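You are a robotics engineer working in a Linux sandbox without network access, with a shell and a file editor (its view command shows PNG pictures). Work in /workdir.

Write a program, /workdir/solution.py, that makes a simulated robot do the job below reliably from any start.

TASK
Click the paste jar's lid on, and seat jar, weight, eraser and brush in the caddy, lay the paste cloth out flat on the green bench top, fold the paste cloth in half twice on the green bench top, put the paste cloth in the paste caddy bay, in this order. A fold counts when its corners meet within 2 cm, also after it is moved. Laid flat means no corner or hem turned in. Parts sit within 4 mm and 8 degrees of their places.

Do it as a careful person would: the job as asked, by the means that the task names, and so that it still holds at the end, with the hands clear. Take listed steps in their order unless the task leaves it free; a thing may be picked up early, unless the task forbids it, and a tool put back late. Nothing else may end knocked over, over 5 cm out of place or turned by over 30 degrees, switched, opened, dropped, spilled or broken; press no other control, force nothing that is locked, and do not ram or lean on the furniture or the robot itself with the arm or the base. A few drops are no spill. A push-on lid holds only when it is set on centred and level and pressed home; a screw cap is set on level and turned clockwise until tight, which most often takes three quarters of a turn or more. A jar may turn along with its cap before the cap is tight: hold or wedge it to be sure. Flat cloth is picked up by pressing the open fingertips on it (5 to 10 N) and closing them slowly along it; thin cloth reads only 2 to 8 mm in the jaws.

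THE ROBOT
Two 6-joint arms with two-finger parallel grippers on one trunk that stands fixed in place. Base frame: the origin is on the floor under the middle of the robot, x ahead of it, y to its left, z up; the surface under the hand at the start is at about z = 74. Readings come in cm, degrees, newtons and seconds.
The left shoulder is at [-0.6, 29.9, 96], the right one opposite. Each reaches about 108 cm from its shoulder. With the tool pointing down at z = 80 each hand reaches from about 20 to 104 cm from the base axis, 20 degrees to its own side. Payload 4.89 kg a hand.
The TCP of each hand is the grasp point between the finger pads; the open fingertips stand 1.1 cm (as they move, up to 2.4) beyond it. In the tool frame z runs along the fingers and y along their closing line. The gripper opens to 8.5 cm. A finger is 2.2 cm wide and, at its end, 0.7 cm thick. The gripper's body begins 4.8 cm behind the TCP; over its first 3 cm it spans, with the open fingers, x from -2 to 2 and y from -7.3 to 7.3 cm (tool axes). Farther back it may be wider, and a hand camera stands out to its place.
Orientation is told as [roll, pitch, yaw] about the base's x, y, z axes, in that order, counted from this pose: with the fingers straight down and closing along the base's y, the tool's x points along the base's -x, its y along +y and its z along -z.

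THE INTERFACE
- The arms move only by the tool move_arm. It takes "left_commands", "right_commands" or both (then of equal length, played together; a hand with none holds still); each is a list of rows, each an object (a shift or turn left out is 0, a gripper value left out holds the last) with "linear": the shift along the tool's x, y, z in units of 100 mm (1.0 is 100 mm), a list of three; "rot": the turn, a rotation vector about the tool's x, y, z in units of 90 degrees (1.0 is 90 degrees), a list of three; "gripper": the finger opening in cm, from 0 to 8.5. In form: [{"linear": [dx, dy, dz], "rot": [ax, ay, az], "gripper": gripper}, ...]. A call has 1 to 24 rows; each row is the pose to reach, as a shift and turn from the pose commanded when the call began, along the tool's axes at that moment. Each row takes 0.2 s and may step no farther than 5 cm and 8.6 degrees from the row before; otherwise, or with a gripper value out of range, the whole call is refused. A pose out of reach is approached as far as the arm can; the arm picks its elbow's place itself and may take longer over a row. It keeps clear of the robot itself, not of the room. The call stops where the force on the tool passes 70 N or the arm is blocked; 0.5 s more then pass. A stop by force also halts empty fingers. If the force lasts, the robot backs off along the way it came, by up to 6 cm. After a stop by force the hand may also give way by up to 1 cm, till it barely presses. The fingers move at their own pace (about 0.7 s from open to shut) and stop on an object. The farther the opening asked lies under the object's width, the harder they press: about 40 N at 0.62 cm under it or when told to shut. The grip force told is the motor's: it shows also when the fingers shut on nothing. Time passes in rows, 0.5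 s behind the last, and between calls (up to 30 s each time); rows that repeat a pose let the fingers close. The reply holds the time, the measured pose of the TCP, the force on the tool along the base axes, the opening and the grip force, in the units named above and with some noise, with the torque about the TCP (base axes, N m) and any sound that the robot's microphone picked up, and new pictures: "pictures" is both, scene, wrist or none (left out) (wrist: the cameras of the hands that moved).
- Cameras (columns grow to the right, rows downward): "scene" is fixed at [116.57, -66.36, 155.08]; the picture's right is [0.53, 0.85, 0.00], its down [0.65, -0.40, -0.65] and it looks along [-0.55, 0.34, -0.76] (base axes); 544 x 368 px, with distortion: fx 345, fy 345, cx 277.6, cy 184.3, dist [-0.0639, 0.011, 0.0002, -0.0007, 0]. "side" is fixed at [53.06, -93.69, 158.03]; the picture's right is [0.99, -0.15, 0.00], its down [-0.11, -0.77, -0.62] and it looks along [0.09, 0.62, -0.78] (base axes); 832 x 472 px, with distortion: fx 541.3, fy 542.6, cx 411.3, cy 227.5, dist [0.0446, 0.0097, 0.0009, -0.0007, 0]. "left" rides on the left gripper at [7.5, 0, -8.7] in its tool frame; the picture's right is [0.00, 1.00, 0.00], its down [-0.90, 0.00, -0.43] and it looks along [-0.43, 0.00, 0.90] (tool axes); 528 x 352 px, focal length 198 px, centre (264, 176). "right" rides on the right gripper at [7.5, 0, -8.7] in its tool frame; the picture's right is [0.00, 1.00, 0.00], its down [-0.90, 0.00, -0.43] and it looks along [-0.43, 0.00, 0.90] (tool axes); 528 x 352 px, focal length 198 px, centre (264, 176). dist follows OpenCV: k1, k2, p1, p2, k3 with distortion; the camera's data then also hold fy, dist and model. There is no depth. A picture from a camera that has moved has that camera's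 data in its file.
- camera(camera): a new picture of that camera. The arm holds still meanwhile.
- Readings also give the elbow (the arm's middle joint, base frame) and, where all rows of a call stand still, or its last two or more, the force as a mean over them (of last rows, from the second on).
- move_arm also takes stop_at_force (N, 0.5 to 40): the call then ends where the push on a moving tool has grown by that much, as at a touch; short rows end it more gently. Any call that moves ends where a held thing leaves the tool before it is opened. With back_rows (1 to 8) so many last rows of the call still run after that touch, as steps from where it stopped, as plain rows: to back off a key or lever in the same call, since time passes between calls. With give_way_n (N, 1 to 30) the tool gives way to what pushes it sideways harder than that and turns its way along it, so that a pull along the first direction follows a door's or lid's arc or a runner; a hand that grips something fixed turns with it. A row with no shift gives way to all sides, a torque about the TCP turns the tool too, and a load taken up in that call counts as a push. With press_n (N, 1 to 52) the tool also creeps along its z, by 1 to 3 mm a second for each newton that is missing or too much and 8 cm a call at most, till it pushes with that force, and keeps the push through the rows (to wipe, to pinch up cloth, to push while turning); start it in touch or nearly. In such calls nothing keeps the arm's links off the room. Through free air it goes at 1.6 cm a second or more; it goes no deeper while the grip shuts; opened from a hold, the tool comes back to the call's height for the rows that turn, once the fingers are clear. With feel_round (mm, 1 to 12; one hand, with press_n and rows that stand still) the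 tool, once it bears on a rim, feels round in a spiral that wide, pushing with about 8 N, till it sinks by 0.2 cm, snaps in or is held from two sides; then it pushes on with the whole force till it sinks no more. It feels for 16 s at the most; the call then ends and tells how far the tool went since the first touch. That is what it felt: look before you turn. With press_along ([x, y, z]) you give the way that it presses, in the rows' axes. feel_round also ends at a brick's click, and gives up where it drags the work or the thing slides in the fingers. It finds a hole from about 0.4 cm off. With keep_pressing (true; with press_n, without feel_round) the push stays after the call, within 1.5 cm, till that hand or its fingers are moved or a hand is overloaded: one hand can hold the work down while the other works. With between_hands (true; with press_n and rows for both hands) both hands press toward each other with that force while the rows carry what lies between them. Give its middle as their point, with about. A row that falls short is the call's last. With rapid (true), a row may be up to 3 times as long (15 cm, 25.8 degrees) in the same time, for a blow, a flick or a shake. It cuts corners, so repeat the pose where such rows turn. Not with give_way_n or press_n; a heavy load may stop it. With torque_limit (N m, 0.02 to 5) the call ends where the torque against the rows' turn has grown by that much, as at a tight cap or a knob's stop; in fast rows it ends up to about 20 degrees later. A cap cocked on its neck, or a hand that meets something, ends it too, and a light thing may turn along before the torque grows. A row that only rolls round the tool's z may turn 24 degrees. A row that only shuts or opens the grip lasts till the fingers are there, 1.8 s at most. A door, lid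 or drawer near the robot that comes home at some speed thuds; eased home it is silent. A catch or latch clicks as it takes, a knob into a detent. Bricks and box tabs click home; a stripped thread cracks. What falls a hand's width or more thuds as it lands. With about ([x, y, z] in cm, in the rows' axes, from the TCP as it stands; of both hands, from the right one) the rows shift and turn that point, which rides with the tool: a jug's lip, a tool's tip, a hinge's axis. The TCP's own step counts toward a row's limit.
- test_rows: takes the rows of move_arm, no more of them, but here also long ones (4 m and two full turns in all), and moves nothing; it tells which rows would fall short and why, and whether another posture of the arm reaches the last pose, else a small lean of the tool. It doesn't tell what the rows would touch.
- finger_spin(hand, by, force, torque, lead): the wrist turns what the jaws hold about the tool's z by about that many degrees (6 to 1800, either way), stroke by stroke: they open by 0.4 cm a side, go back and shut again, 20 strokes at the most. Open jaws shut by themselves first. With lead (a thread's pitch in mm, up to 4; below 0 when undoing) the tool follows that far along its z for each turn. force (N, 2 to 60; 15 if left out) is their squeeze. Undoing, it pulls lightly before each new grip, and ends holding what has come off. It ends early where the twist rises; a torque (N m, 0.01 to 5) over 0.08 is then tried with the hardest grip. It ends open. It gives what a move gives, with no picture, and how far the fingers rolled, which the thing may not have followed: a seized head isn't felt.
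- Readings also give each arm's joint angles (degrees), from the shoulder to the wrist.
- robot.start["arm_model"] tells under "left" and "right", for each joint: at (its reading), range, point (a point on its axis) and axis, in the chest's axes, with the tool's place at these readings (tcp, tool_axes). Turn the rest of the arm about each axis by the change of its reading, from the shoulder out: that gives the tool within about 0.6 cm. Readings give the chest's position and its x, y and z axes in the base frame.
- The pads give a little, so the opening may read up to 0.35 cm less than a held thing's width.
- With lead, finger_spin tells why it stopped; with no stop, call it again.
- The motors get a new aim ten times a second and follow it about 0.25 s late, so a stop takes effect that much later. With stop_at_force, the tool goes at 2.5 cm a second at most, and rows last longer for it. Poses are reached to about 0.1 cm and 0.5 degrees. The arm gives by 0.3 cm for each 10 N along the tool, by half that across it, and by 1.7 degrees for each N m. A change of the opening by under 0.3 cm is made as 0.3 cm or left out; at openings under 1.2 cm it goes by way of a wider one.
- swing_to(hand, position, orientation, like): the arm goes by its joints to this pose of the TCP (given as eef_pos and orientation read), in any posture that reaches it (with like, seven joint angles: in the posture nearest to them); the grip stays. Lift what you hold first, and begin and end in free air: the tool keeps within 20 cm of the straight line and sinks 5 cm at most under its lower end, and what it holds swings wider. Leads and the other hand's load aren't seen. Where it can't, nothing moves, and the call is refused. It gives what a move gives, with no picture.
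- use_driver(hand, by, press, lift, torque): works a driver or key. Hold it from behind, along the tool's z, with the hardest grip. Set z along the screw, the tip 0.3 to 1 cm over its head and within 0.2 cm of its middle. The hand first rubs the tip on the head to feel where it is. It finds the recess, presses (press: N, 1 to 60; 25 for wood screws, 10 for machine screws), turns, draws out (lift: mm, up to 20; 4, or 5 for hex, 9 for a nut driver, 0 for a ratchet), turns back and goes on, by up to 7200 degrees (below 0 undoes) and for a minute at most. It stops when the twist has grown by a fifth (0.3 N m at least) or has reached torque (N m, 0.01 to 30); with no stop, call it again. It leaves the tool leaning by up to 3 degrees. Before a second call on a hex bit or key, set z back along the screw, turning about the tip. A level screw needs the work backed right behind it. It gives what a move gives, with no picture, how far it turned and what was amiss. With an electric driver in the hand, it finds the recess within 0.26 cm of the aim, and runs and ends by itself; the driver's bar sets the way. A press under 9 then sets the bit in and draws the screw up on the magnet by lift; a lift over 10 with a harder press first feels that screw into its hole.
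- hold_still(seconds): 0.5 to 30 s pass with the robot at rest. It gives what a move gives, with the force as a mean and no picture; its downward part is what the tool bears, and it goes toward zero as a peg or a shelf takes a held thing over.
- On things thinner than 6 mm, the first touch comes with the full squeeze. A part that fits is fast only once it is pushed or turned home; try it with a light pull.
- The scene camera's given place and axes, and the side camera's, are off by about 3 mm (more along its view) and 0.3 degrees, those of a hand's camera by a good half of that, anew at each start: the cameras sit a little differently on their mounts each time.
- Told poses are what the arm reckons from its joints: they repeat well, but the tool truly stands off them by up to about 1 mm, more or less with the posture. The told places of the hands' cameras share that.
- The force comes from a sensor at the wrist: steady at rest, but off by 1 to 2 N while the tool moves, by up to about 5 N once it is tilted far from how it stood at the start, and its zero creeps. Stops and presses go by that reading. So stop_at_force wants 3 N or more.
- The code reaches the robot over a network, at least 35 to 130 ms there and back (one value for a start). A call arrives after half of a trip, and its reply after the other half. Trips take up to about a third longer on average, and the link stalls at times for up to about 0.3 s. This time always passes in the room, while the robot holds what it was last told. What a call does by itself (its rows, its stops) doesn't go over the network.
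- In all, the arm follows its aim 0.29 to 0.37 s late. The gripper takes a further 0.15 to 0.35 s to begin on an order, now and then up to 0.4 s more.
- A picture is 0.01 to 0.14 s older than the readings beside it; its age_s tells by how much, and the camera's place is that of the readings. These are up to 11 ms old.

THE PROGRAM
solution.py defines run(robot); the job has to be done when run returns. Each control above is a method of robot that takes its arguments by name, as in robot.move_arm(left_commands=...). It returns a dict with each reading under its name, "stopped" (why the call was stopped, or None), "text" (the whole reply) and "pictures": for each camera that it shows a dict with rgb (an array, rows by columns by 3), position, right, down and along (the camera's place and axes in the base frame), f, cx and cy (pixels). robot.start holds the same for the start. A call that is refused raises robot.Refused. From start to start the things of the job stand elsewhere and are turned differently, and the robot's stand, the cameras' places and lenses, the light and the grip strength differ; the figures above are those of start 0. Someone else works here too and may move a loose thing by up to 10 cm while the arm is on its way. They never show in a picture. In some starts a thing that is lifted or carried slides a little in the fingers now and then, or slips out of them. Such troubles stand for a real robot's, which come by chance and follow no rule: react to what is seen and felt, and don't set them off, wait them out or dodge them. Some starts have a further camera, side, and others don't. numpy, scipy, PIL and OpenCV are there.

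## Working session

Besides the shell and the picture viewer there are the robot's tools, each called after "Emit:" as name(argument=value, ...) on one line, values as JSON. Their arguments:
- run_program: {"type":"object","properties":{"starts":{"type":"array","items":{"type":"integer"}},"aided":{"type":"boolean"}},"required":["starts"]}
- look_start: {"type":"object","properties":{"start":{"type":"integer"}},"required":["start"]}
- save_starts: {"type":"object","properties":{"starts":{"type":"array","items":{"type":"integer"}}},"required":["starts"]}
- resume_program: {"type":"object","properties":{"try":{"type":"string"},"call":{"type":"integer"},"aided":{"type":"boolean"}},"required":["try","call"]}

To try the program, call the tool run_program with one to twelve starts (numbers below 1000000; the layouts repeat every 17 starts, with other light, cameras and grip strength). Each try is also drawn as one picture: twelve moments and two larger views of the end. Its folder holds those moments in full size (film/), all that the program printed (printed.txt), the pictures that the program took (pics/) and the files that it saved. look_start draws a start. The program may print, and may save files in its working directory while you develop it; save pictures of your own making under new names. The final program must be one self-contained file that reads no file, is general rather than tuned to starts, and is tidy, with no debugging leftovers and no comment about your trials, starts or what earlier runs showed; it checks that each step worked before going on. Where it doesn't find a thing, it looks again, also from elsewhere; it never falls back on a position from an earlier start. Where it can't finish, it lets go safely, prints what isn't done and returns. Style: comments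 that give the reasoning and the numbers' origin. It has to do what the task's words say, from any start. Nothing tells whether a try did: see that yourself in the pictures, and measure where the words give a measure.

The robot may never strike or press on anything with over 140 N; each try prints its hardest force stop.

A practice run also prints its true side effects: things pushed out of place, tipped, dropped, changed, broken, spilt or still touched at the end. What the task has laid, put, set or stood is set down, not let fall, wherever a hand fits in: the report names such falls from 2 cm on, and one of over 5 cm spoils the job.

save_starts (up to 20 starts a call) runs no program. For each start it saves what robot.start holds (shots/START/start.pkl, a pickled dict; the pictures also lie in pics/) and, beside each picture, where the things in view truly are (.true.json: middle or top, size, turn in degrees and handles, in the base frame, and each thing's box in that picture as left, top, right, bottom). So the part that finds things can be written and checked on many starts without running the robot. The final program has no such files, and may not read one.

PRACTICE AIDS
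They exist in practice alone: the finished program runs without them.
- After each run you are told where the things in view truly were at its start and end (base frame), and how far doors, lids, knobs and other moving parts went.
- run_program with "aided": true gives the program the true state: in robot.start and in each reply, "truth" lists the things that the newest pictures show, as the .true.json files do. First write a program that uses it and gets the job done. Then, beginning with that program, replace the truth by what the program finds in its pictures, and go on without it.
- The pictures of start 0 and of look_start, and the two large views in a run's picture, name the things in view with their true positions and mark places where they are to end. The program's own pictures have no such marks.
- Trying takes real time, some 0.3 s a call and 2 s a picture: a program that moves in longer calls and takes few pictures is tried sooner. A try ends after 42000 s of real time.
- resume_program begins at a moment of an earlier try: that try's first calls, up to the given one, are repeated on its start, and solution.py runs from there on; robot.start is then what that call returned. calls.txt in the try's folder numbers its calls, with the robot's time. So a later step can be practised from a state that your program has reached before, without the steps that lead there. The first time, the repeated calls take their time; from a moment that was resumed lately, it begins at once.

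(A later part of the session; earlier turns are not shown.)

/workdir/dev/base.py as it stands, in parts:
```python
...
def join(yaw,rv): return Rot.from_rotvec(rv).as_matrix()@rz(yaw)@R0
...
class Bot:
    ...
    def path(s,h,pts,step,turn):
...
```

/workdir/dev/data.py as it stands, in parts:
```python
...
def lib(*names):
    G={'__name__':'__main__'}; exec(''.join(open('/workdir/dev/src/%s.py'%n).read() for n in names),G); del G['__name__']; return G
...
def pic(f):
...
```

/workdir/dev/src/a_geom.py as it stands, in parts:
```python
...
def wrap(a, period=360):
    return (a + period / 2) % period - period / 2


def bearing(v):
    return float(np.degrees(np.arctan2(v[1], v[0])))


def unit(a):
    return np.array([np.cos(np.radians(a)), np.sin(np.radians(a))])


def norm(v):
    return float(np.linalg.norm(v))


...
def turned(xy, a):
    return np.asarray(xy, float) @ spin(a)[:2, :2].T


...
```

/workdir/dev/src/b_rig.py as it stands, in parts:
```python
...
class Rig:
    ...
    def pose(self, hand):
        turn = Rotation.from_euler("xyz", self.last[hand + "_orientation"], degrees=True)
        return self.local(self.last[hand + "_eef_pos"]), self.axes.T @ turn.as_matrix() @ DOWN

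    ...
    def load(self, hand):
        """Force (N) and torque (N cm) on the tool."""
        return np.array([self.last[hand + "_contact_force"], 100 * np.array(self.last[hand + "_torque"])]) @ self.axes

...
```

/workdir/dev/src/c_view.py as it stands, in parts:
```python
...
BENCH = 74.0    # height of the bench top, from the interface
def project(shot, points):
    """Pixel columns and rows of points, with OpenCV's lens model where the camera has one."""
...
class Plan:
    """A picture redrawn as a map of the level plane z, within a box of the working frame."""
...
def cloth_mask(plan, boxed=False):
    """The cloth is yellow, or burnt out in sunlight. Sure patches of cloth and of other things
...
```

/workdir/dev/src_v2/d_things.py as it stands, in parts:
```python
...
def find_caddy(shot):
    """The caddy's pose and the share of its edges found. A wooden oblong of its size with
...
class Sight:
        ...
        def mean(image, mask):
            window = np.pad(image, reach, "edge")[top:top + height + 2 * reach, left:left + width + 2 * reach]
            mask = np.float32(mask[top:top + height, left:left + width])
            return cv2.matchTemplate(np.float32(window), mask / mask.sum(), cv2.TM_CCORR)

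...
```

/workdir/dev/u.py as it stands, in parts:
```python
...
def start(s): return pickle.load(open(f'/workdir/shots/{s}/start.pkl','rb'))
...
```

View /workdir/dev/m1.png

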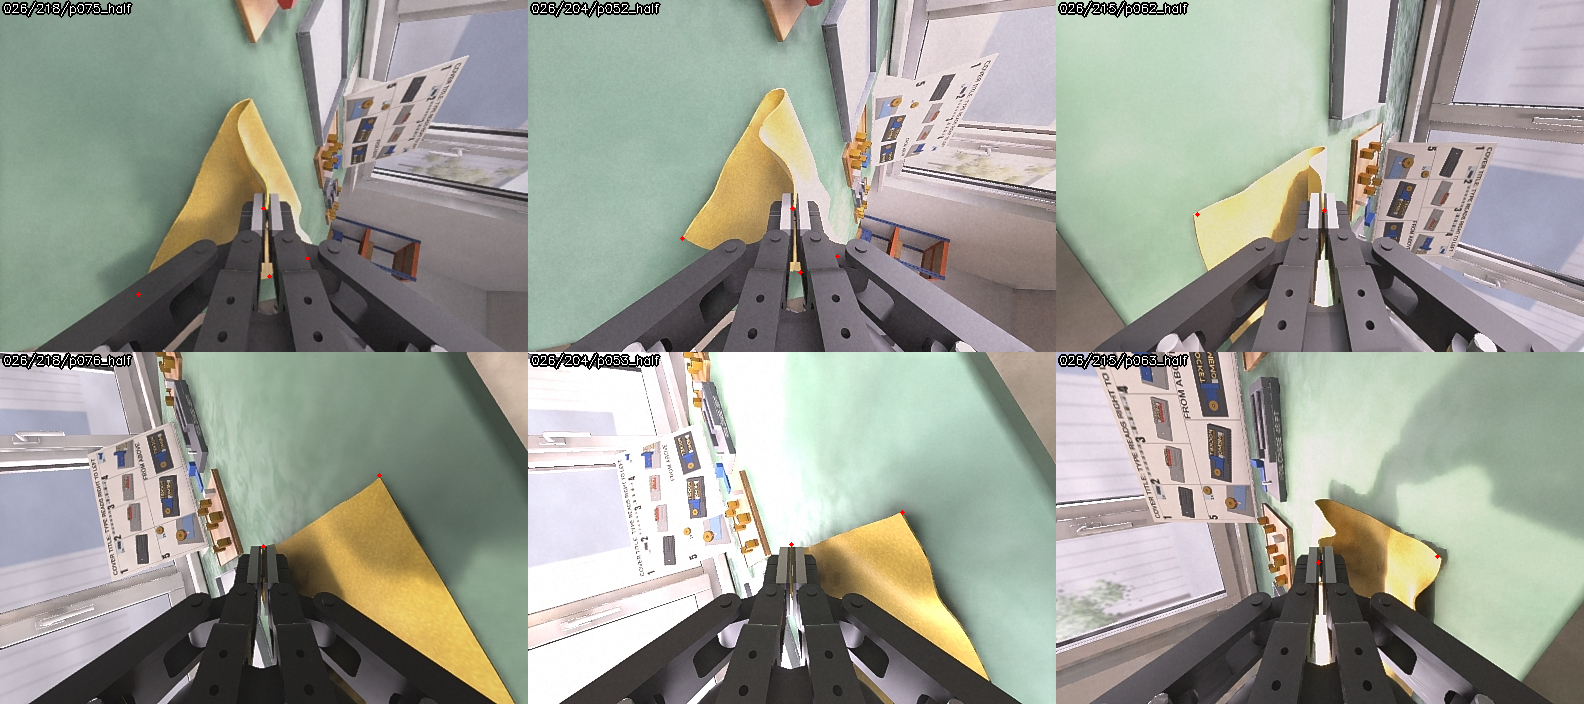

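```bash
cd /workdir; cat > dev/t_half2.py <<'E'
import sys; sys.path.insert(0,'dev')
from t_cloth import *
def rim_points(shot,y):
    plan=Plan(shot,(-1,y-18),(13,y+18),BENCH+.2)
    px=project(shot,np.stack([plan.x,plan.y,np.full_like(plan.x,BENCH+.2)],-1))
    plan.seen&=px[...,1]<185+.6*np.abs(px[...,0]-shot['cx'])
    m=cloth_mask(plan)
    if not m.any(): return np.zeros((0,2))
    rim=m&~ndimage.binary_erosion(m)&ndimage.binary_erosion(plan.seen,iterations=3)
    return np.stack([plan.x[rim],plan.y[rim]],-1)
def lower_hem(shots,y):
    P=np.concatenate([rim_points(s,y) for s in shots])
    near=P[(np.abs(P[:,1]-y)<11)&(P[:,0]<np.percentile(P[:,0],5)+3)]
    slope,x=siegelslopes(near[:,0],near[:,1]-y); turn=-np.degrees(np.arctan(slope))
    u,v=turned(P-[x,y],-turn).T
    ends=[np.median(v[(u>.6)&(u<4)&(s*v>8)]) for s in (1,-1)]
    on=np.abs(u)<.5
    return [x-.1,y]+turned([0,np.mean(ends)],turn),turn,ends[0]-ends[1],np.ptp(v[on]),len(near)
for r in ('020','021','022','026'):
  for d in sorted(glob.glob('/workdir/runs/%s_start*'%r)):
    F=sorted(glob.glob(d+'/p*_half.pkl'))
    for a,b in list(zip(F[::2],F[1::2]))[:2]:
        p,q=pic(a),pic(b); C=q['corners']; lo=C[np.argsort(C[:,2])[:2]]; lo=lo[np.argsort(lo[:,1])]; y=C[:,1].mean()
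        try: m,t,w,sp,n=lower_hem([p,q],y)
        except Exception as e: print(p['name'],'ERR',e); continue
        print(p['name'],(lo.mean(0)-[0,y,74]).round(1),'err',(m-lo.mean(0)[:2]).round(2),'turn %.1f err %.1f'%(t,t-bearing(lo[1]-lo[0])+90),'w %.1f span %.1f'%(w,sp),n)
E
python3 dev/t_half2.py 2>&1 | grep -v Warn; ls shots | tr '\n' ' '; sed -n 1,30p dev/t_caddy.py
```

```text
  return _methods._mean(a, axis=axis, dtype=dtype,
  ret = ret.dtype.type(ret / rcount)
  slope,x=siegelslopes(near[:,0],near[:,1]-y); turn=-np.degrees(np.arctan(slope))
020/10/p013_half [ 4.1 -0.9  0.1] err [0.75 0.23] turn -0.0 err -3.8 w 25.8 span 26.0 7
020/11/p009_half [4.3 0.1 0.3] err [-0.2  -0.22] turn 0.0 err 0.9 w 25.4 span 25.2 7
020/12/p022_half [7.6 1.4 0.1] err [nan nan] turn -81.3 err -100.9 w nan span 7.9 9
020/8/p023_half [4.1 0.4 0.3] err [-0.58 -0.01] turn -0.0 err 0.6 w 25.2 span 24.6 10
021/15/p070_half [ 4.5 -0.   0.1] err [-0.4  0. ] turn -0.0 err -1.4 w 25.2 span 25.6 18
022/204/p055_half [4.  0.1 0.2] err [-0.34  0.19] turn -0.0 err 0.2 w 25.4 span 25.4 33
022/204/p086_half [ 4.1 -0.3  0.4] err [nan nan] turn 1.8 err 1.5 w nan span 9.0 37
022/205/p056_half [4.1 0.7 0.1] err [-1.45 -0.47] turn -0.0 err 6.2 w 24.5 span 3.0 15
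022/208/p074_half [3.3 0.  0.1] err [-0.37 -0.04] turn -0.0 err 0.2 w 25.2 span 24.8 17
022/209/p054_half [ 4.8 -0.3  0.1] err [-0.92 -0.02] turn 5.1 err 3.8 w 25.7 span 8.7 34
022/210/p053_half [ 3.5 -0.   0.2] err [-0.25 -0.08] turn -0.0 err 0.5 w 25.4 span 25.2 15
022/214/p056_half [3.9 0.5 0.2] err [ 0.45 -0.27] turn 0.0 err 5.3 w 25.2 span 25.2 9
022/216/p066_half [ 3.8 -0.1  0.2] err [-0.3   0.07] turn -0.0 err 0.3 w 25.6 span 25.8 30
022/218/p066_half [ 4.3 -0.5  0.4] err [nan nan] turn 3.3 err 2.1 w nan span 9.2 37
022/218/p068_half ERR zero-size array to reduction operation maximum which has no identity
022/220/p064_half [3.3 0.2 0.1] err [-0.37 -0.03] turn -0.0 err 0.5 w 25.6 span 25.4 17
026/204/p052_half [5.1 0.2 0.4] err [-0.37 -0.09] turn 0.0 err 1.6 w 25.4 span 6.6 27
026/209/p053_half [ 4.5 -0.   0.1] err [-0.04  0.14] turn -0.0 err 0.2 w 25.4 span 25.6 29
026/213/p058_half [3.6 0.  0.1] err [-0.32 -0.04] turn -0.0 err 0.2 w 25.2 span 24.8 21
026/215/p062_half [ 4.5 -0.2  0.2] err [-0.05 -0.15] turn -0.0 err -1.2 w 25.4 span 25.0 11
026/215/p064_half [ 4.5 -0.2  0.2] err [1.82 0.38] turn -9.5 err -10.6 w 25.5 span 25.4 5
026/218/p075_half [ 3.1 -0.6  0.1] err [nan nan] turn 5.0 err 0.7 w nan span 9.1 35
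026/314/p073_half [3.5 0.1 0.2] err [0.02 0.18] turn -0.0 err -0.8 w 25.4 span 25.2 17
026/325/p058_half [3.9 0.2 0.1] err [-1.05 -0.02] turn -0.0 err 2.0 w 25.2 span 4.0 13
0 1 10 11 12 13 14 15 16 2 215 3 300 301 302 303 304 305 306 307 308 309 310 311 312 313 314 315 316 317 318 319 320 321 322 323 324 325 326 327 328 329 330 331 332 333 334 335 336 337 338 4 5 6 7 8 9 import sys,time; sys.path.insert(0,'dev')
from data import *
G=lib('a_geom','c_view','c_fit','d_things'); globals().update(G)
allr=[]; V_='-v' in sys.argv; M=[]
for s in (0,1,2,3,4,5,8,9,10,11,12,13):
    P=[pic(f) for f in pics('caddy',['011'],s)+pics('strip',['011'],s)[1:]]; t=time.time()
    pose,q,err=calibrate(P[:3],CADDY,np.array([32.5,.4,74,1])); V=[Edges(remounted(p,err)) for p in P]
    F2=[fit(remounted(p,err),CADDY,pose,.3,1) for p in P]
    M.append([*(pose[[0,1,3]]-[32,0,0]),q,*err,*np.ptp([f[0] for f in F2],axis=0)[[0,1,3]]])
    if V_: print(s,np.round(M[-1],2).tolist(),round(time.time()-t,1))
    np.save('/tmp/err_%d.npy'%s,err)
    for v in V:
        part,n,tg,w=v.matches(CADDY,pose,3.5); X=placed(part,pose); m=((tg-project(v.shot,X))*n).sum(1); o=np.pad(turned(part[:,3:5],pose[3]-90),((0,0),(0,1)))
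        k=((project(v.shot,X+.01*o)-project(v.shot,X))*n).sum(1)/.01
        allr+= [(tuple(a.round(3)),b/c,d) for a,b,c,d in zip(part,m,k,w)]
print('mean',np.mean(M,0).round(2)); print('std ',np.std(M,0).round(2))
D={}
for a,b,w in allr:
    x,y,z,tx,ty,f=a
    key=('jar',) if np.hypot(x-6.8,y+13.97)<2.8 and z==2 else ('wt',) if np.hypot(x+7.1,y+13.97)<2.3 and z==2 else (z,'x' if abs(ty)>.9 else 'y',x if abs(ty)>.9 else y)
    if key[0] in('jar','wt'): key+=(int((bearing([ty,-tx])+45)%360//90)*90,)
    D.setdefault(key,[]).append((b,w))
for k,v in D.items():
    v=np.array(v); g=v[:,1]>.4; print(*k,'f%.1f'%g.mean(),'%.3f'%np.median(v[g,0]),'(%.2f)'%np.subtract(*np.percentile(v[g,0],[75,25])),end=' | ')
p=pic(pics('strip',['011'],4)[1]); p=remounted(p,np.load('/tmp/err_4.npy')); im=[]
for p in (p,remounted(pic(pics('caddy',['011'],4)[0]),np.load('/tmp/err_4.npy'))):
    pose=fit(p,CADDY,np.array([32,0,74,0.]),1,2)[0]; i=cv2.resize(p['rgb'][:,:,::-1],None,fx=3,fy=3,interpolation=cv2.INTER_CUBIC); U=project(p,placed(Edges(p).visible(CADDY,pose)[0],pose))*3
    for u in U: cv2.circle(i,tuple((u-.5).round().astype(int).tolist()),1,(255,0,0),-1)
    lo=np.maximum(U.min(0)-20,0).astype(int); im.append(i[lo[1]:lo[1]+600,lo[0]:lo[0]+700])
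grid([im],'dev/m1.png')
```

```bash
cd /workdir; cat > dev/t_hem3.py <<'E'
import sys; sys.path.insert(0,'dev')
from t_cloth import *
G=lib('a_geom','b_rig','c_view','c_fit','d_things','e_cloth'); globals().update(G)
D=pickle.load(open('/tmp/hem2.pkl','rb'))
def quality(d,s):
    # how far the side's line stays from a true hem: both true corners of a hem near the line and near the ends
    n=unit(bearing(s[1]-s[0])+90); best=9
    for k in range(4):
        a,b=d['Cp'][k],d['Cp'][(k+1)%4]
        if norm(a-b)<19: continue
        e=sorted([min(norm(q-s[0]),norm(q-s[1])) for q in (a,b)]); off=max(abs((q-s[0])@n) for q in (a,b))
        best=min(best,max(e[0],off/1.5))
    return best<2
X=[];Y=[];Gp=[]
for i,d in enumerate(D):
    for s,F,t in d['S']:
        if F[0]>17: X.append([min(F[0],24),F[0]>26.5,min(F[1],2),min(F[2],3),F[3],F[4],F[5],abs(wrap(bearing(s[1]-s[0])+90))/90]); Y.append(quality(d,s)); Gp.append(i)
X=np.array(X,float);Y=np.array(Y);Gp=np.array(Gp); print(len(Y),Y.mean())
from scipy.optimize import minimize
def ev(sc,name):
    g=[i for i in set(Gp) if Y[Gp==i].any() and not Y[Gp==i].all()]; print(name,len(g),np.mean([Y[Gp==i][sc[Gp==i].argmax()] for i in g]).round(2))
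for cols in ([0],[0,1,7],[0,1,2,7],[0,1,2,3,7],[0,2,4],[0,2,5],[0,2,6],[0,1,2,4,6],list(range(8))):
    A=np.c_[X[:,cols],np.ones(len(X))]; w=minimize(lambda w:np.logaddexp(0,-(2*Y-1)*(A@w)).sum()+1e-3*w@w,np.zeros(A.shape[1])).x; ev(A@w,str(cols)+str(w.round(2)))
print('no side:',sum(not any(F[0]>17 for s,F,t in d['S']) for d in D),'of',len(D))
E
python3 dev/t_hem3.py; cat > dev/t_survey.py <<'E'
import sys,time; sys.path.insert(0,'dev')
from data import *
import json
from multiprocessing import Pool
G=lib('a_geom','c_view','c_fit','d_things'); globals().update(G)
def one(s):
    S=pickle.load(open('shots/%d/start.pkl'%s,'rb')); T=[t for f in glob.glob('shots/%d/**/*.true.json'%s,recursive=True) for j in [json.load(open(f))] for t in (j if isinstance(j,list) else j.get('things',[])) if t['name']=='paste caddy bay'][0]; o=[s]
    for c in ('scene','side','left','right'):
        if c in S['pictures']:
            p={k:(np.asarray(v) if isinstance(v,list) else v) for k,v in S['pictures'][c].items()}
            try: pose,q=find_caddy(p); e=norm(pose[:2]-T['top'][:2]); o.append('%s %.2f%s'%(c[:2],q,'' if e<1.5 else '!'))
            except Exception as x: o.append(c[:2]+' ERR')
    return ' '.join(map(str,o))
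if __name__=='__main__': print(' | '.join(Pool(4).map(one,range(300,339))))
E
nproc; time python3 dev/t_survey.py
```

```text
317 0.28391167192429023
[0][ 0.31 -7.43] 67 0.63
[0, 1, 7][ 0.35 -6.49 -1.19 -7.19] 67 0.73
[0, 1, 2, 7][ 0.4  -5.79 -1.36 -1.08 -6.96] 67 0.72
[0, 1, 2, 3, 7][ 0.42 -5.78 -1.47  0.14 -1.11 -7.55] 67 0.73
[0, 2, 4][ 0.39 -1.08 -7.71 -7.53] 67 0.76
[0, 2, 5][ 0.42 -0.66 -9.93 -7.69] 67 0.78
[0, 2, 6][ 0.36 -1.37  3.83 -7.19] 67 0.73
[0, 1, 2, 4, 6][ 0.4  -6.13 -0.67 -7.03  2.65 -8.08] 67 0.75
[0, 1, 2, 3, 4, 5, 6, 7][ 0.44 -5.53 -0.42  0.08 -1.71 -7.44  2.13 -0.66 -7.92] 67 0.78
no side: 25 of 170
2
300 sc 0.71 si 0.76 le 0.22! ri 0.17! | 301 sc 0.91 si 0.92 le 0.58 ri 0.17! | 302 sc 0.33! si 0.27! le 0.52 ri 0.17! | 303 sc 0.79 si 0.77 le 0.18! ri 0.61 | 304 sc 0.77 si 0.81 le 0.37 ri 0.23! | 305 sc 0.77 si 0.96 le 0.60 ri 0.30! | 306 sc 0.87 si 0.76 le 0.52 ri 0.58 | 307 sc 0.76 si 0.68 le 0.18! ri 0.17! | 308 sc 0.82 si 0.78 le 0.38 ri 0.31! | 309 sc 0.78 si 0.90 le 0.25! ri 0.26! | 310 sc 0.82 si 0.92 le 0.46 ri 0.18! | 311 sc 0.72 si 0.80 le 0.41 ri 0.64 | 312 sc 0.68 si 0.69 le 0.14! ri 0.27! | 313 sc 0.84 si 0.79 le 0.23! ri 0.25! | 314 sc 0.73 si 0.79 le 0.22! ri 0.41 | 315 sc 0.80 si 0.75 le 0.56 ri 0.56 | 316 sc 0.83 si 0.83 le 0.14! ri 0.10! | 317 sc 0.73 si 0.75 le 0.66 ri 0.17! | 318 sc 0.76 si 0.92 le 0.44 ri 0.58 | 319 sc 0.78 si 0.78 le 0.22! ri 0.15! | 320 sc 0.78 si 0.74 le 0.62 ri 0.20! | 321 sc 0.70 si 0.78 le 0.54 ri 0.13! | 322 sc 0.75 si 0.89 le 0.23! ri 0.47 | 323 sc 0.72 si 0.71 le 0.55 ri 0.24! | 324 sc 0.66 si 0.93 le 0.64 ri 0.64 | 325 sc 0.74 si 0.80 le 0.64 ri 0.21! | 326 sc 0.71 si 0.85 le 0.66 ri 0.32! | 327 sc 0.78! si 0.90 le 0.59 ri 0.57 | 328 sc 0.76 si 0.75 le 0.53 ri 0.26! | 329 sc 0.74 si 0.67 le 0.53 ri 0.19!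 | 330 sc 0.75 si 0.86 le 0.25! ri 0.29! | 331 sc 0.83 si 0.88 le 0.28! ri 0.52 | 332 sc 0.81 si 0.81 le 0.24! ri 0.13! | 333 sc 0.70 si 0.70 le 0.50 ri 0.14! | 334 sc 0.82 si 0.71 le 0.60 ri 0.20! | 335 sc 0.73 si 0.88 le 0.34 ri 0.56 | 336 sc 0.71 si 0.81 le 0.20! ri 0.16! | 337 sc 0.76 si 0.84 le 0.16! ri 0.51 | 338 sc 0.67 si 0.72 le 0.52 ri 0.20!
real	1m28.072s
user	2m35.327s
sys	0m7.650s
```

```bash
cd /workdir; cat > dev/t_l.py <<'E'
import sys; sys.path.insert(0,'dev')
from t_survey import *
for s in (327,324):
    S=pickle.load(open('shots/%d/start.pkl'%s,'rb')); T=[t for f in glob.glob('shots/%d/**/*.true.json'%s,recursive=True) for j in [json.load(open(f))] for t in (j if isinstance(j,list) else j.get('things',[])) if t['name']=='paste caddy bay'][0]
    p={k:(np.asarray(v) if isinstance(v,list) else v) for k,v in S['pictures']['scene'].items()}; print(find_caddy(p),T['top'],T['yaw'])
E
python3 dev/t_l.py; sed -n 95,142p dev/src/c_fit.py; cat dev/dry.py dev/fake.py; grep -h "seek again" -B3 runs/026_start314/log.txt | head; ls runs/026_start314/*brush*
```

```text
(array([ 96.04366247, -30.20447878,  74.00000018, -44.8088897 ]), np.float64(0.7757475083056479)) [95.5, -31.7, 74.8] -135.0
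(array([ 9.03507726e+01,  3.91527559e+01,  7.39999997e+01, -2.30918345e-02]), np.float64(0.660245183887916)) [90.0, 40.1, 74.8] -90.0
    start = values = np.array([*pose, *np.zeros(6)])
    weights = np.concatenate([pair[3] for pair in pairs])

    def misses(v):
        return np.concatenate([((project(remounted(shot, v[4:]), placed(part, v[:4])) - target) * normals).sum(1)
                               for shot, (part, normals, target, _) in zip(shots, pairs)])

    for width in (3 * width, width):
        # Pixels along one edge err alike, so each counts as known to 1.5 pixels only.
        trust = weights / np.hypot(1, misses(values) / width) / 1.5
        values = least_squares(lambda v: np.append(trust * misses(v), (v - start) / leeway),
                               values, x_scale=leeway, max_nfev=4).x
    found = (np.abs(misses(values)) < 1) & (weights > 0.4)
    return values[:4], found.sum() / max(len(found), 20), values[4:]


def settle(edges, shape, pose, swing, rise=0):
    """Draws a pose that is right to about two pixels onto the edges."""
    leeway = np.array([1, 1, rise, swing, *np.zeros(6)]) + 1e-4
    for width in (3, 2, 1.5):
        pose, share, _ = adjust([edges.matches(shape, pose, width)], [edges.shot], pose, leeway, 0.3 * width)
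    return pose, share


def fit(shot, shape, pose, reach, swing=0, rise=0, rows=FINGER_ROW):
    """The pose of a shape near a guess, and the share of its edges that bear it out. It may lie
    within reach (cm) aside, swing (degrees) turned and rise (cm) higher or lower. The search
    steps by three pixels on a blurred picture, then by one."""
    pixel = norm(shot["position"] - pose[:3]) / shot["f"]
    size = np.linalg.norm(shape[:, :2], axis=1).mean()
    coarse, sharp, fits = Edges(shot, 2.2, rows), Edges(shot, 0.9, rows), []
    for lift in np.linspace(-rise, rise, 2 * round(rise / 0.4) + 1):
        found = coarse.search(shape, pose + np.array([0, 0, lift, 0]), reach, swing, 3 * pixel)
        found = sharp.search(shape, found, 5 * pixel, min(swing, np.degrees(3 * pixel / size)), pixel)
        fits.append(settle(sharp, shape, found, swing, rise))
    return max(fits, key=lambda found: found[1])


def calibrate(shots, shape, pose):
    """A hand camera's error, from pictures of one shape taken with the wrist rolled differently.
    The leeways are the interface's figures for how differently a camera sits."""
    poses = [fit(shot, shape, pose, 1.5, 3, 0.8)[0] for shot in shots]
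    error = np.zeros(6)
    for width in (2, 2, 1.5):
        pairs = [Edges(remounted(shot, error)).matches(shape, seen, width) for shot, seen in zip(shots, poses)]
        pose, share, error = adjust(pairs, shots, pose, np.array([2, 2, 1e-4, 5, 0.2, 0.2, 0.4, 0.2, 0.2, 0.2]), 0.6)
        poses = [pose] * len(shots)
    return pose, share, error
"""runs the whole program on a kinematic stand-in with stubbed vision: only to catch Python errors and reach faults"""
import os,sys,copy; sys.path.insert(0,'/workdir/dev')
import numpy as np,u,kin
from scipy.spatial.transform import Rotation as Rot
D=np.diag([-1.,1,-1])
class Fake:
    class Refused(Exception): pass
    def __init__(s,n):
        s.start=u.start(n); T=u.truth(n); s.start['truth']=list(T.values()); s.o=dict(s.start); s.hook=None; s.shut=.15; s.o['stopped']=None; s.o['text']=''
    def move_arm(s,**k):
        H=[h for h in('left','right') if k.get(h+'_commands')]; P={h:(np.array(s.o[h+'_eef_pos']),Rot.from_euler('xyz',s.o[h+'_orientation'],degrees=True).as_matrix()@D) for h in H}
        n=len(k[H[0]+'_commands']); assert n<=24
        for h in H:
            L=np.array([[0,0,0]]+[r.get('linear',[0,0,0]) for r in k[h+'_commands']])*10; Rr=Rot.from_rotvec(np.array([[0,0,0]]+[r.get('rot',[0,0,0]) for r in k[h+'_commands']])*np.pi/2)
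            assert np.linalg.norm(np.diff(L,axis=0),axis=1).max()<5 and np.degrees((Rr[1:]*Rr[:-1].inv()).magnitude()).max()<8.6,'row too long'
        for i in range(n):
            for h in H:
                p,R=P[h]; r=k[h+'_commands'][i]
                s.o[h+'_eef_pos']=p+R@np.array(r.get('linear',[0,0,0]))*10
                s.o[h+'_orientation']=Rot.from_matrix(R@Rot.from_rotvec(np.array(r.get('rot',[0,0,0]))*np.pi/2).as_matrix()@D).as_euler('xyz',degrees=True)
                if 'gripper' in r: s.o[h+'_grip_width']=r['gripper'] or s.shut
            for h in H: s.hook(h)
        s.o['time']+=.2*n+.5; s.o['text']='heard: snap' if k.get('press_n',0)>40 else ''
        return dict(s.o)
    def test_rows(s,**k): assert all(len(v)<=24 for v in k.values()); return {'text':'ok'}
    def camera(s,camera):
        o=dict(s.o); p=dict(s.start['pictures'][camera])
        if camera in('left','right'):
            R=Rot.from_euler('xyz',o[camera+'_orientation'],degrees=True).as_matrix()@D
            p.update(position=o[camera+'_eef_pos']+R@[7.5,0,-8.7],right=R@[0,1,0],down=R@[-.903,0,-.43],along=R@[-.43,0,.903])
        o['pictures']={camera:p}; return o
for n in [int(a) for a in sys.argv[1:]] or (0,4,7,9,1,10,11):
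    os.makedirs('/tmp/x_start%d'%n,exist_ok=True); os.chdir('/tmp/x_start%d'%n); G={}; exec(open('/workdir/solution.py').read(),G)
    r=Fake(n); W={}; B=[]; init=G['Dev'].__init__
    def i2(s,robot): init(s,robot); B.append(s)
    G['Dev'].__init__=i2; G['pickle']=type('P',(),{'dump':staticmethod(lambda *a:None)})
    def hook(h):
        b=B[0]; b.last.update(r.o); p,R=b.pose(h); K={q:kin.links(b.shoulder(q),q,*b.pose(q)) for q in('left','right')}; k=K[h]
        link=(k['W']-k['W2'])/10; roll=np.degrees(np.arctan2(link@R[:,1],-link@R[:,0])); g=kin.gaps(K['left'],K['right'])[0]
        for name,v,bad in(('span',k['L'],k['L']>80.8),('short',-k['L'],k['L']<16),('roll',abs(roll),abs(roll)>170),('gap',-g[0],g[0]<12),('wall',k['W1'][1],k['W1'][1]>17)):
            if bad and v>W.get((b.tag,h,name),[-999])[0]: W[b.tag,h,name]=(round(v,1),p.round().tolist(),g[1:] if name=='gap' else '')
    r.hook=hook
    def find(s,part,near=None):
        w=B[0].where(part.name); w=np.array([12,-20,74,0.]) if w is None else w.copy(); w[2]=74; w[3]=w[3] if part.turns else 0; return .8,w
    S=G['Sight']; S.find=find; S.shows=lambda *a:True
    fit=G['fit']; G['fit']=lambda shot,shape,pose,*a,**k:fit(shot,shape,pose,*a,**k) if shot.get('dist') is not None else (np.array([TR[0],-35,74,0]) if shape is G['TRAY'] else np.array(pose),.7)
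    G['brush_slip']=lambda shot,sp:sp(np.arange(3.)).sum()*0; TR=[32.]; G['calibrate']=lambda shots,shape,pose:(pose,.8,np.zeros(6)); fe=G['front_edge']; G['front_edge']=lambda shots,*a:fe(shots,*a) if len(shots)==1 else (0,0)
    PW=G['PartsWork']; take=PW.take
    def take2(s,hold,pose): r.shut=hold.width; take(s,hold,pose); r.shut=.15
    PW.take=take2
    CW=G['ClothWork']; st=CW.shift_tray
    def st2(s,x,c): st(s,x,c); TR[0]=x
    CW.shift_tray=st2
    def rect(x0,x1,y,w,a=0):
        C=G['turned']([[0,-w/2],[x1-x0,-w/2],[x1-x0,w/2],[0,w/2]],a)+[x0,y]; return np.concatenate([np.linspace(p,q,100) for p,q in zip(C,np.roll(C,-1,0))])
    O=[lambda y:rect(25,39,-35,15),lambda y:rect(25,39,-35,15),lambda y:rect(-1,22,y,23,40),lambda y:rect(2,24,y,23),lambda y:rect(-1.8,20,y,23),lambda y:rect(-1,20,y,25),lambda y:rect(2,27,y,25),lambda y:rect(-1.8,22.7,y,25),lambda y:rect(4,16.5,y,25),lambda y:rect(1.43,13.9,y,25,-15),lambda y:rect(2.5,15,y+6,12.5,-15),lambda y:rect(3,15.5,y+6,12.5,15),lambda y:rect(-.2,12.3,y+6,12.5,15)]
    ol=CW.outline; T0=G['Trouble']
    def outline(s,around,distance=36,height=0,boxed=False):
        s.rig.park('left'); s.rig.look('right',G['at'](around,74),distance,G['tool'](0)); return O.pop(0)(s.y)
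    CW.outline=outline; lc=CW.lower_corner
    def lc2(s,h): lc(s,h); return np.array([4.5,s.y+(12.5 if h=='left' else -12.5)]),np.array([[0,1],[0,0]])
    CW.lower_corner=lc2; G['cloth_mask']=lambda p,*a,**k:(abs(p.x-32)<6)&(abs(p.y)<6)
    G['run'](r); b=B[0]; print(n,b.shoulder('left')[:2].round(),b.shoulder('right')[:2].round(),'time',round(r.o['time']),'calls',b.ncall,'pics',b.n)
    L=open('log.txt').read(); print('  ',*[l for l in L.split('\n') if l[:4] in('TROU','ABOR','stat','far ','bite')],sep=' | ')
    if 'Traceback' in L: print(L[L.index('Traceback'):])
    for k,v in W.items(): print('  ',*k,*v)
"""kinematic stand-in for the robot, to catch crashes and reach faults before a real run"""
import sys,numpy as np,copy; sys.path.insert(0,'/workdir/dev')
import u
from scipy.spatial.transform import Rotation as Rot
D=np.diag([-1.,1,-1])
class Fake:
    def __init__(s,n):
        s.start=u.start(n); T=u.truth(n)
        if 'drip tray' not in T: o,R=u.bayframe(T); T['drip tray']={'name':'drip tray','centre':list(o+R@[0,-35])+[75],'yaw':T['paste caddy bay']['yaw']}
        s.start['truth']=list(T.values()); s.o=dict(s.start); s.hook=None
    def move_arm(s,**k):
        H=[h for h in('left','right') if k.get(h+'_commands')]; P={h:(np.array(s.o[h+'_eef_pos']),Rot.from_euler('xyz',s.o[h+'_orientation'],degrees=True).as_matrix()@D) for h in H}
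        n=len(k[H[0]+'_commands']); f=.4 if 'stop_at_force' in k and np.linalg.norm(k[H[0]+'_commands'][-1].get('linear',[0]))>.2 else 1
        for i in range(n):
            for h in H:
                p,R=P[h]; r=k[h+'_commands'][i]
                s.o[h+'_eef_pos']=p+R@np.array(r.get('linear',[0,0,0]))*10*f
                s.o[h+'_orientation']=Rot.from_matrix(R@Rot.from_rotvec(np.array(r.get('rot',[0,0,0]))*np.pi/2).as_matrix()@D).as_euler('xyz',degrees=True)
                if 'gripper' in r: s.o[h+'_grip_width']=max(r['gripper'],.3)
            if s.hook:
                for h in H: s.hook(h)
        s.o['time']+=.2*n+.5
        return dict(s.o)
    def camera(s,camera): return dict(s.o)
saw caddy q0.79 [0.06 0.06] -0.3
  touch 0.01 [-1.3 -1.6  6.8] [0.1 1.3] [-0.01  0.11] z74.8 tilt0
SET eraser [-0.01  0.11] z74.8 tilt0
seek again brush 0.56
seek again brush 0.61
seek again brush 0.53
TROUBLE the brush was not found
seek again brush 0.56
runs/026_start314/p034_seek_brush.pkl
runs/026_start314/p035_seek_brush.pkl
runs/026_start314/p036_over_brush.pkl
runs/026_start314/p037_over_brush.pkl
runs/026_start314/p038_over_brush.pkl
runs/026_start314/p039_over_brush.pkl
runs/026_start314/p040_over_brush.pkl
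runs/026_start314/p041_over_brush.pkl
runs/026_start314/p042_over_brush.pkl
runs/026_start314/p043_over_brush.pkl
runs/026_start314/p044_over_brush.pkl
runs/026_start314/p045_over_brush.pkl
runs/026_start314/p046_over_brush.pkl
runs/026_start314/p047_over_brush.pkl
runs/026_start314/p048_over_brush.pkl
runs/026_start314/p049_seek_brush.pkl
runs/026_start314/p050_seek_brush.pkl
runs/026_start314/p051_over_brush.pkl
runs/026_start314/p052_over_brush.pkl
runs/026_start314/p053_over_brush.pkl
runs/026_start314/p054_over_brush.pkl
runs/026_start314/p055_over_brush.pkl
runs/026_start314/p056_over_brush.pkl
runs/026_start314/p057_over_brush.pkl
runs/026_start314/p058_close_brush.pkl
runs/026_start314/p059_caddy_brush.pkl
runs/026_start314/p060_set_brush.pkl
```

```bash
cd /workdir; wc -l dev/src/*; cat mk.sh
```

```text
   62 dev/src/a_geom.py
  258 dev/src/b_rig.py
  142 dev/src/c_fit.py
  122 dev/src/c_view.py
  233 dev/src/d_parts.py
  167 dev/src/d_things.py
  483 dev/src/e_cloth.py
   76 dev/src/f_run.py
   55 dev/src/x_dev.py
 1598 total
#!/bin/bash
# ./mk.sh -> dev build with logging; ./mk.sh final -> clean build
cd /workdir/dev/src
if [ "$1" = final ]; then cat a_geom.py b_rig.py c_view.py c_fit.py d_things.py d_parts.py e_cloth.py f_run.py | grep -v '#D$' > /workdir/solution.py
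else cat a_geom.py b_rig.py c_view.py c_fit.py d_things.py d_parts.py e_cloth.py x_dev.py f_run.py "$@" > /workdir/solution.py; fi
cd /workdir; python3 -m py_compile solution.py; python3 -m pyflakes solution.py 2>/dev/null | head
```

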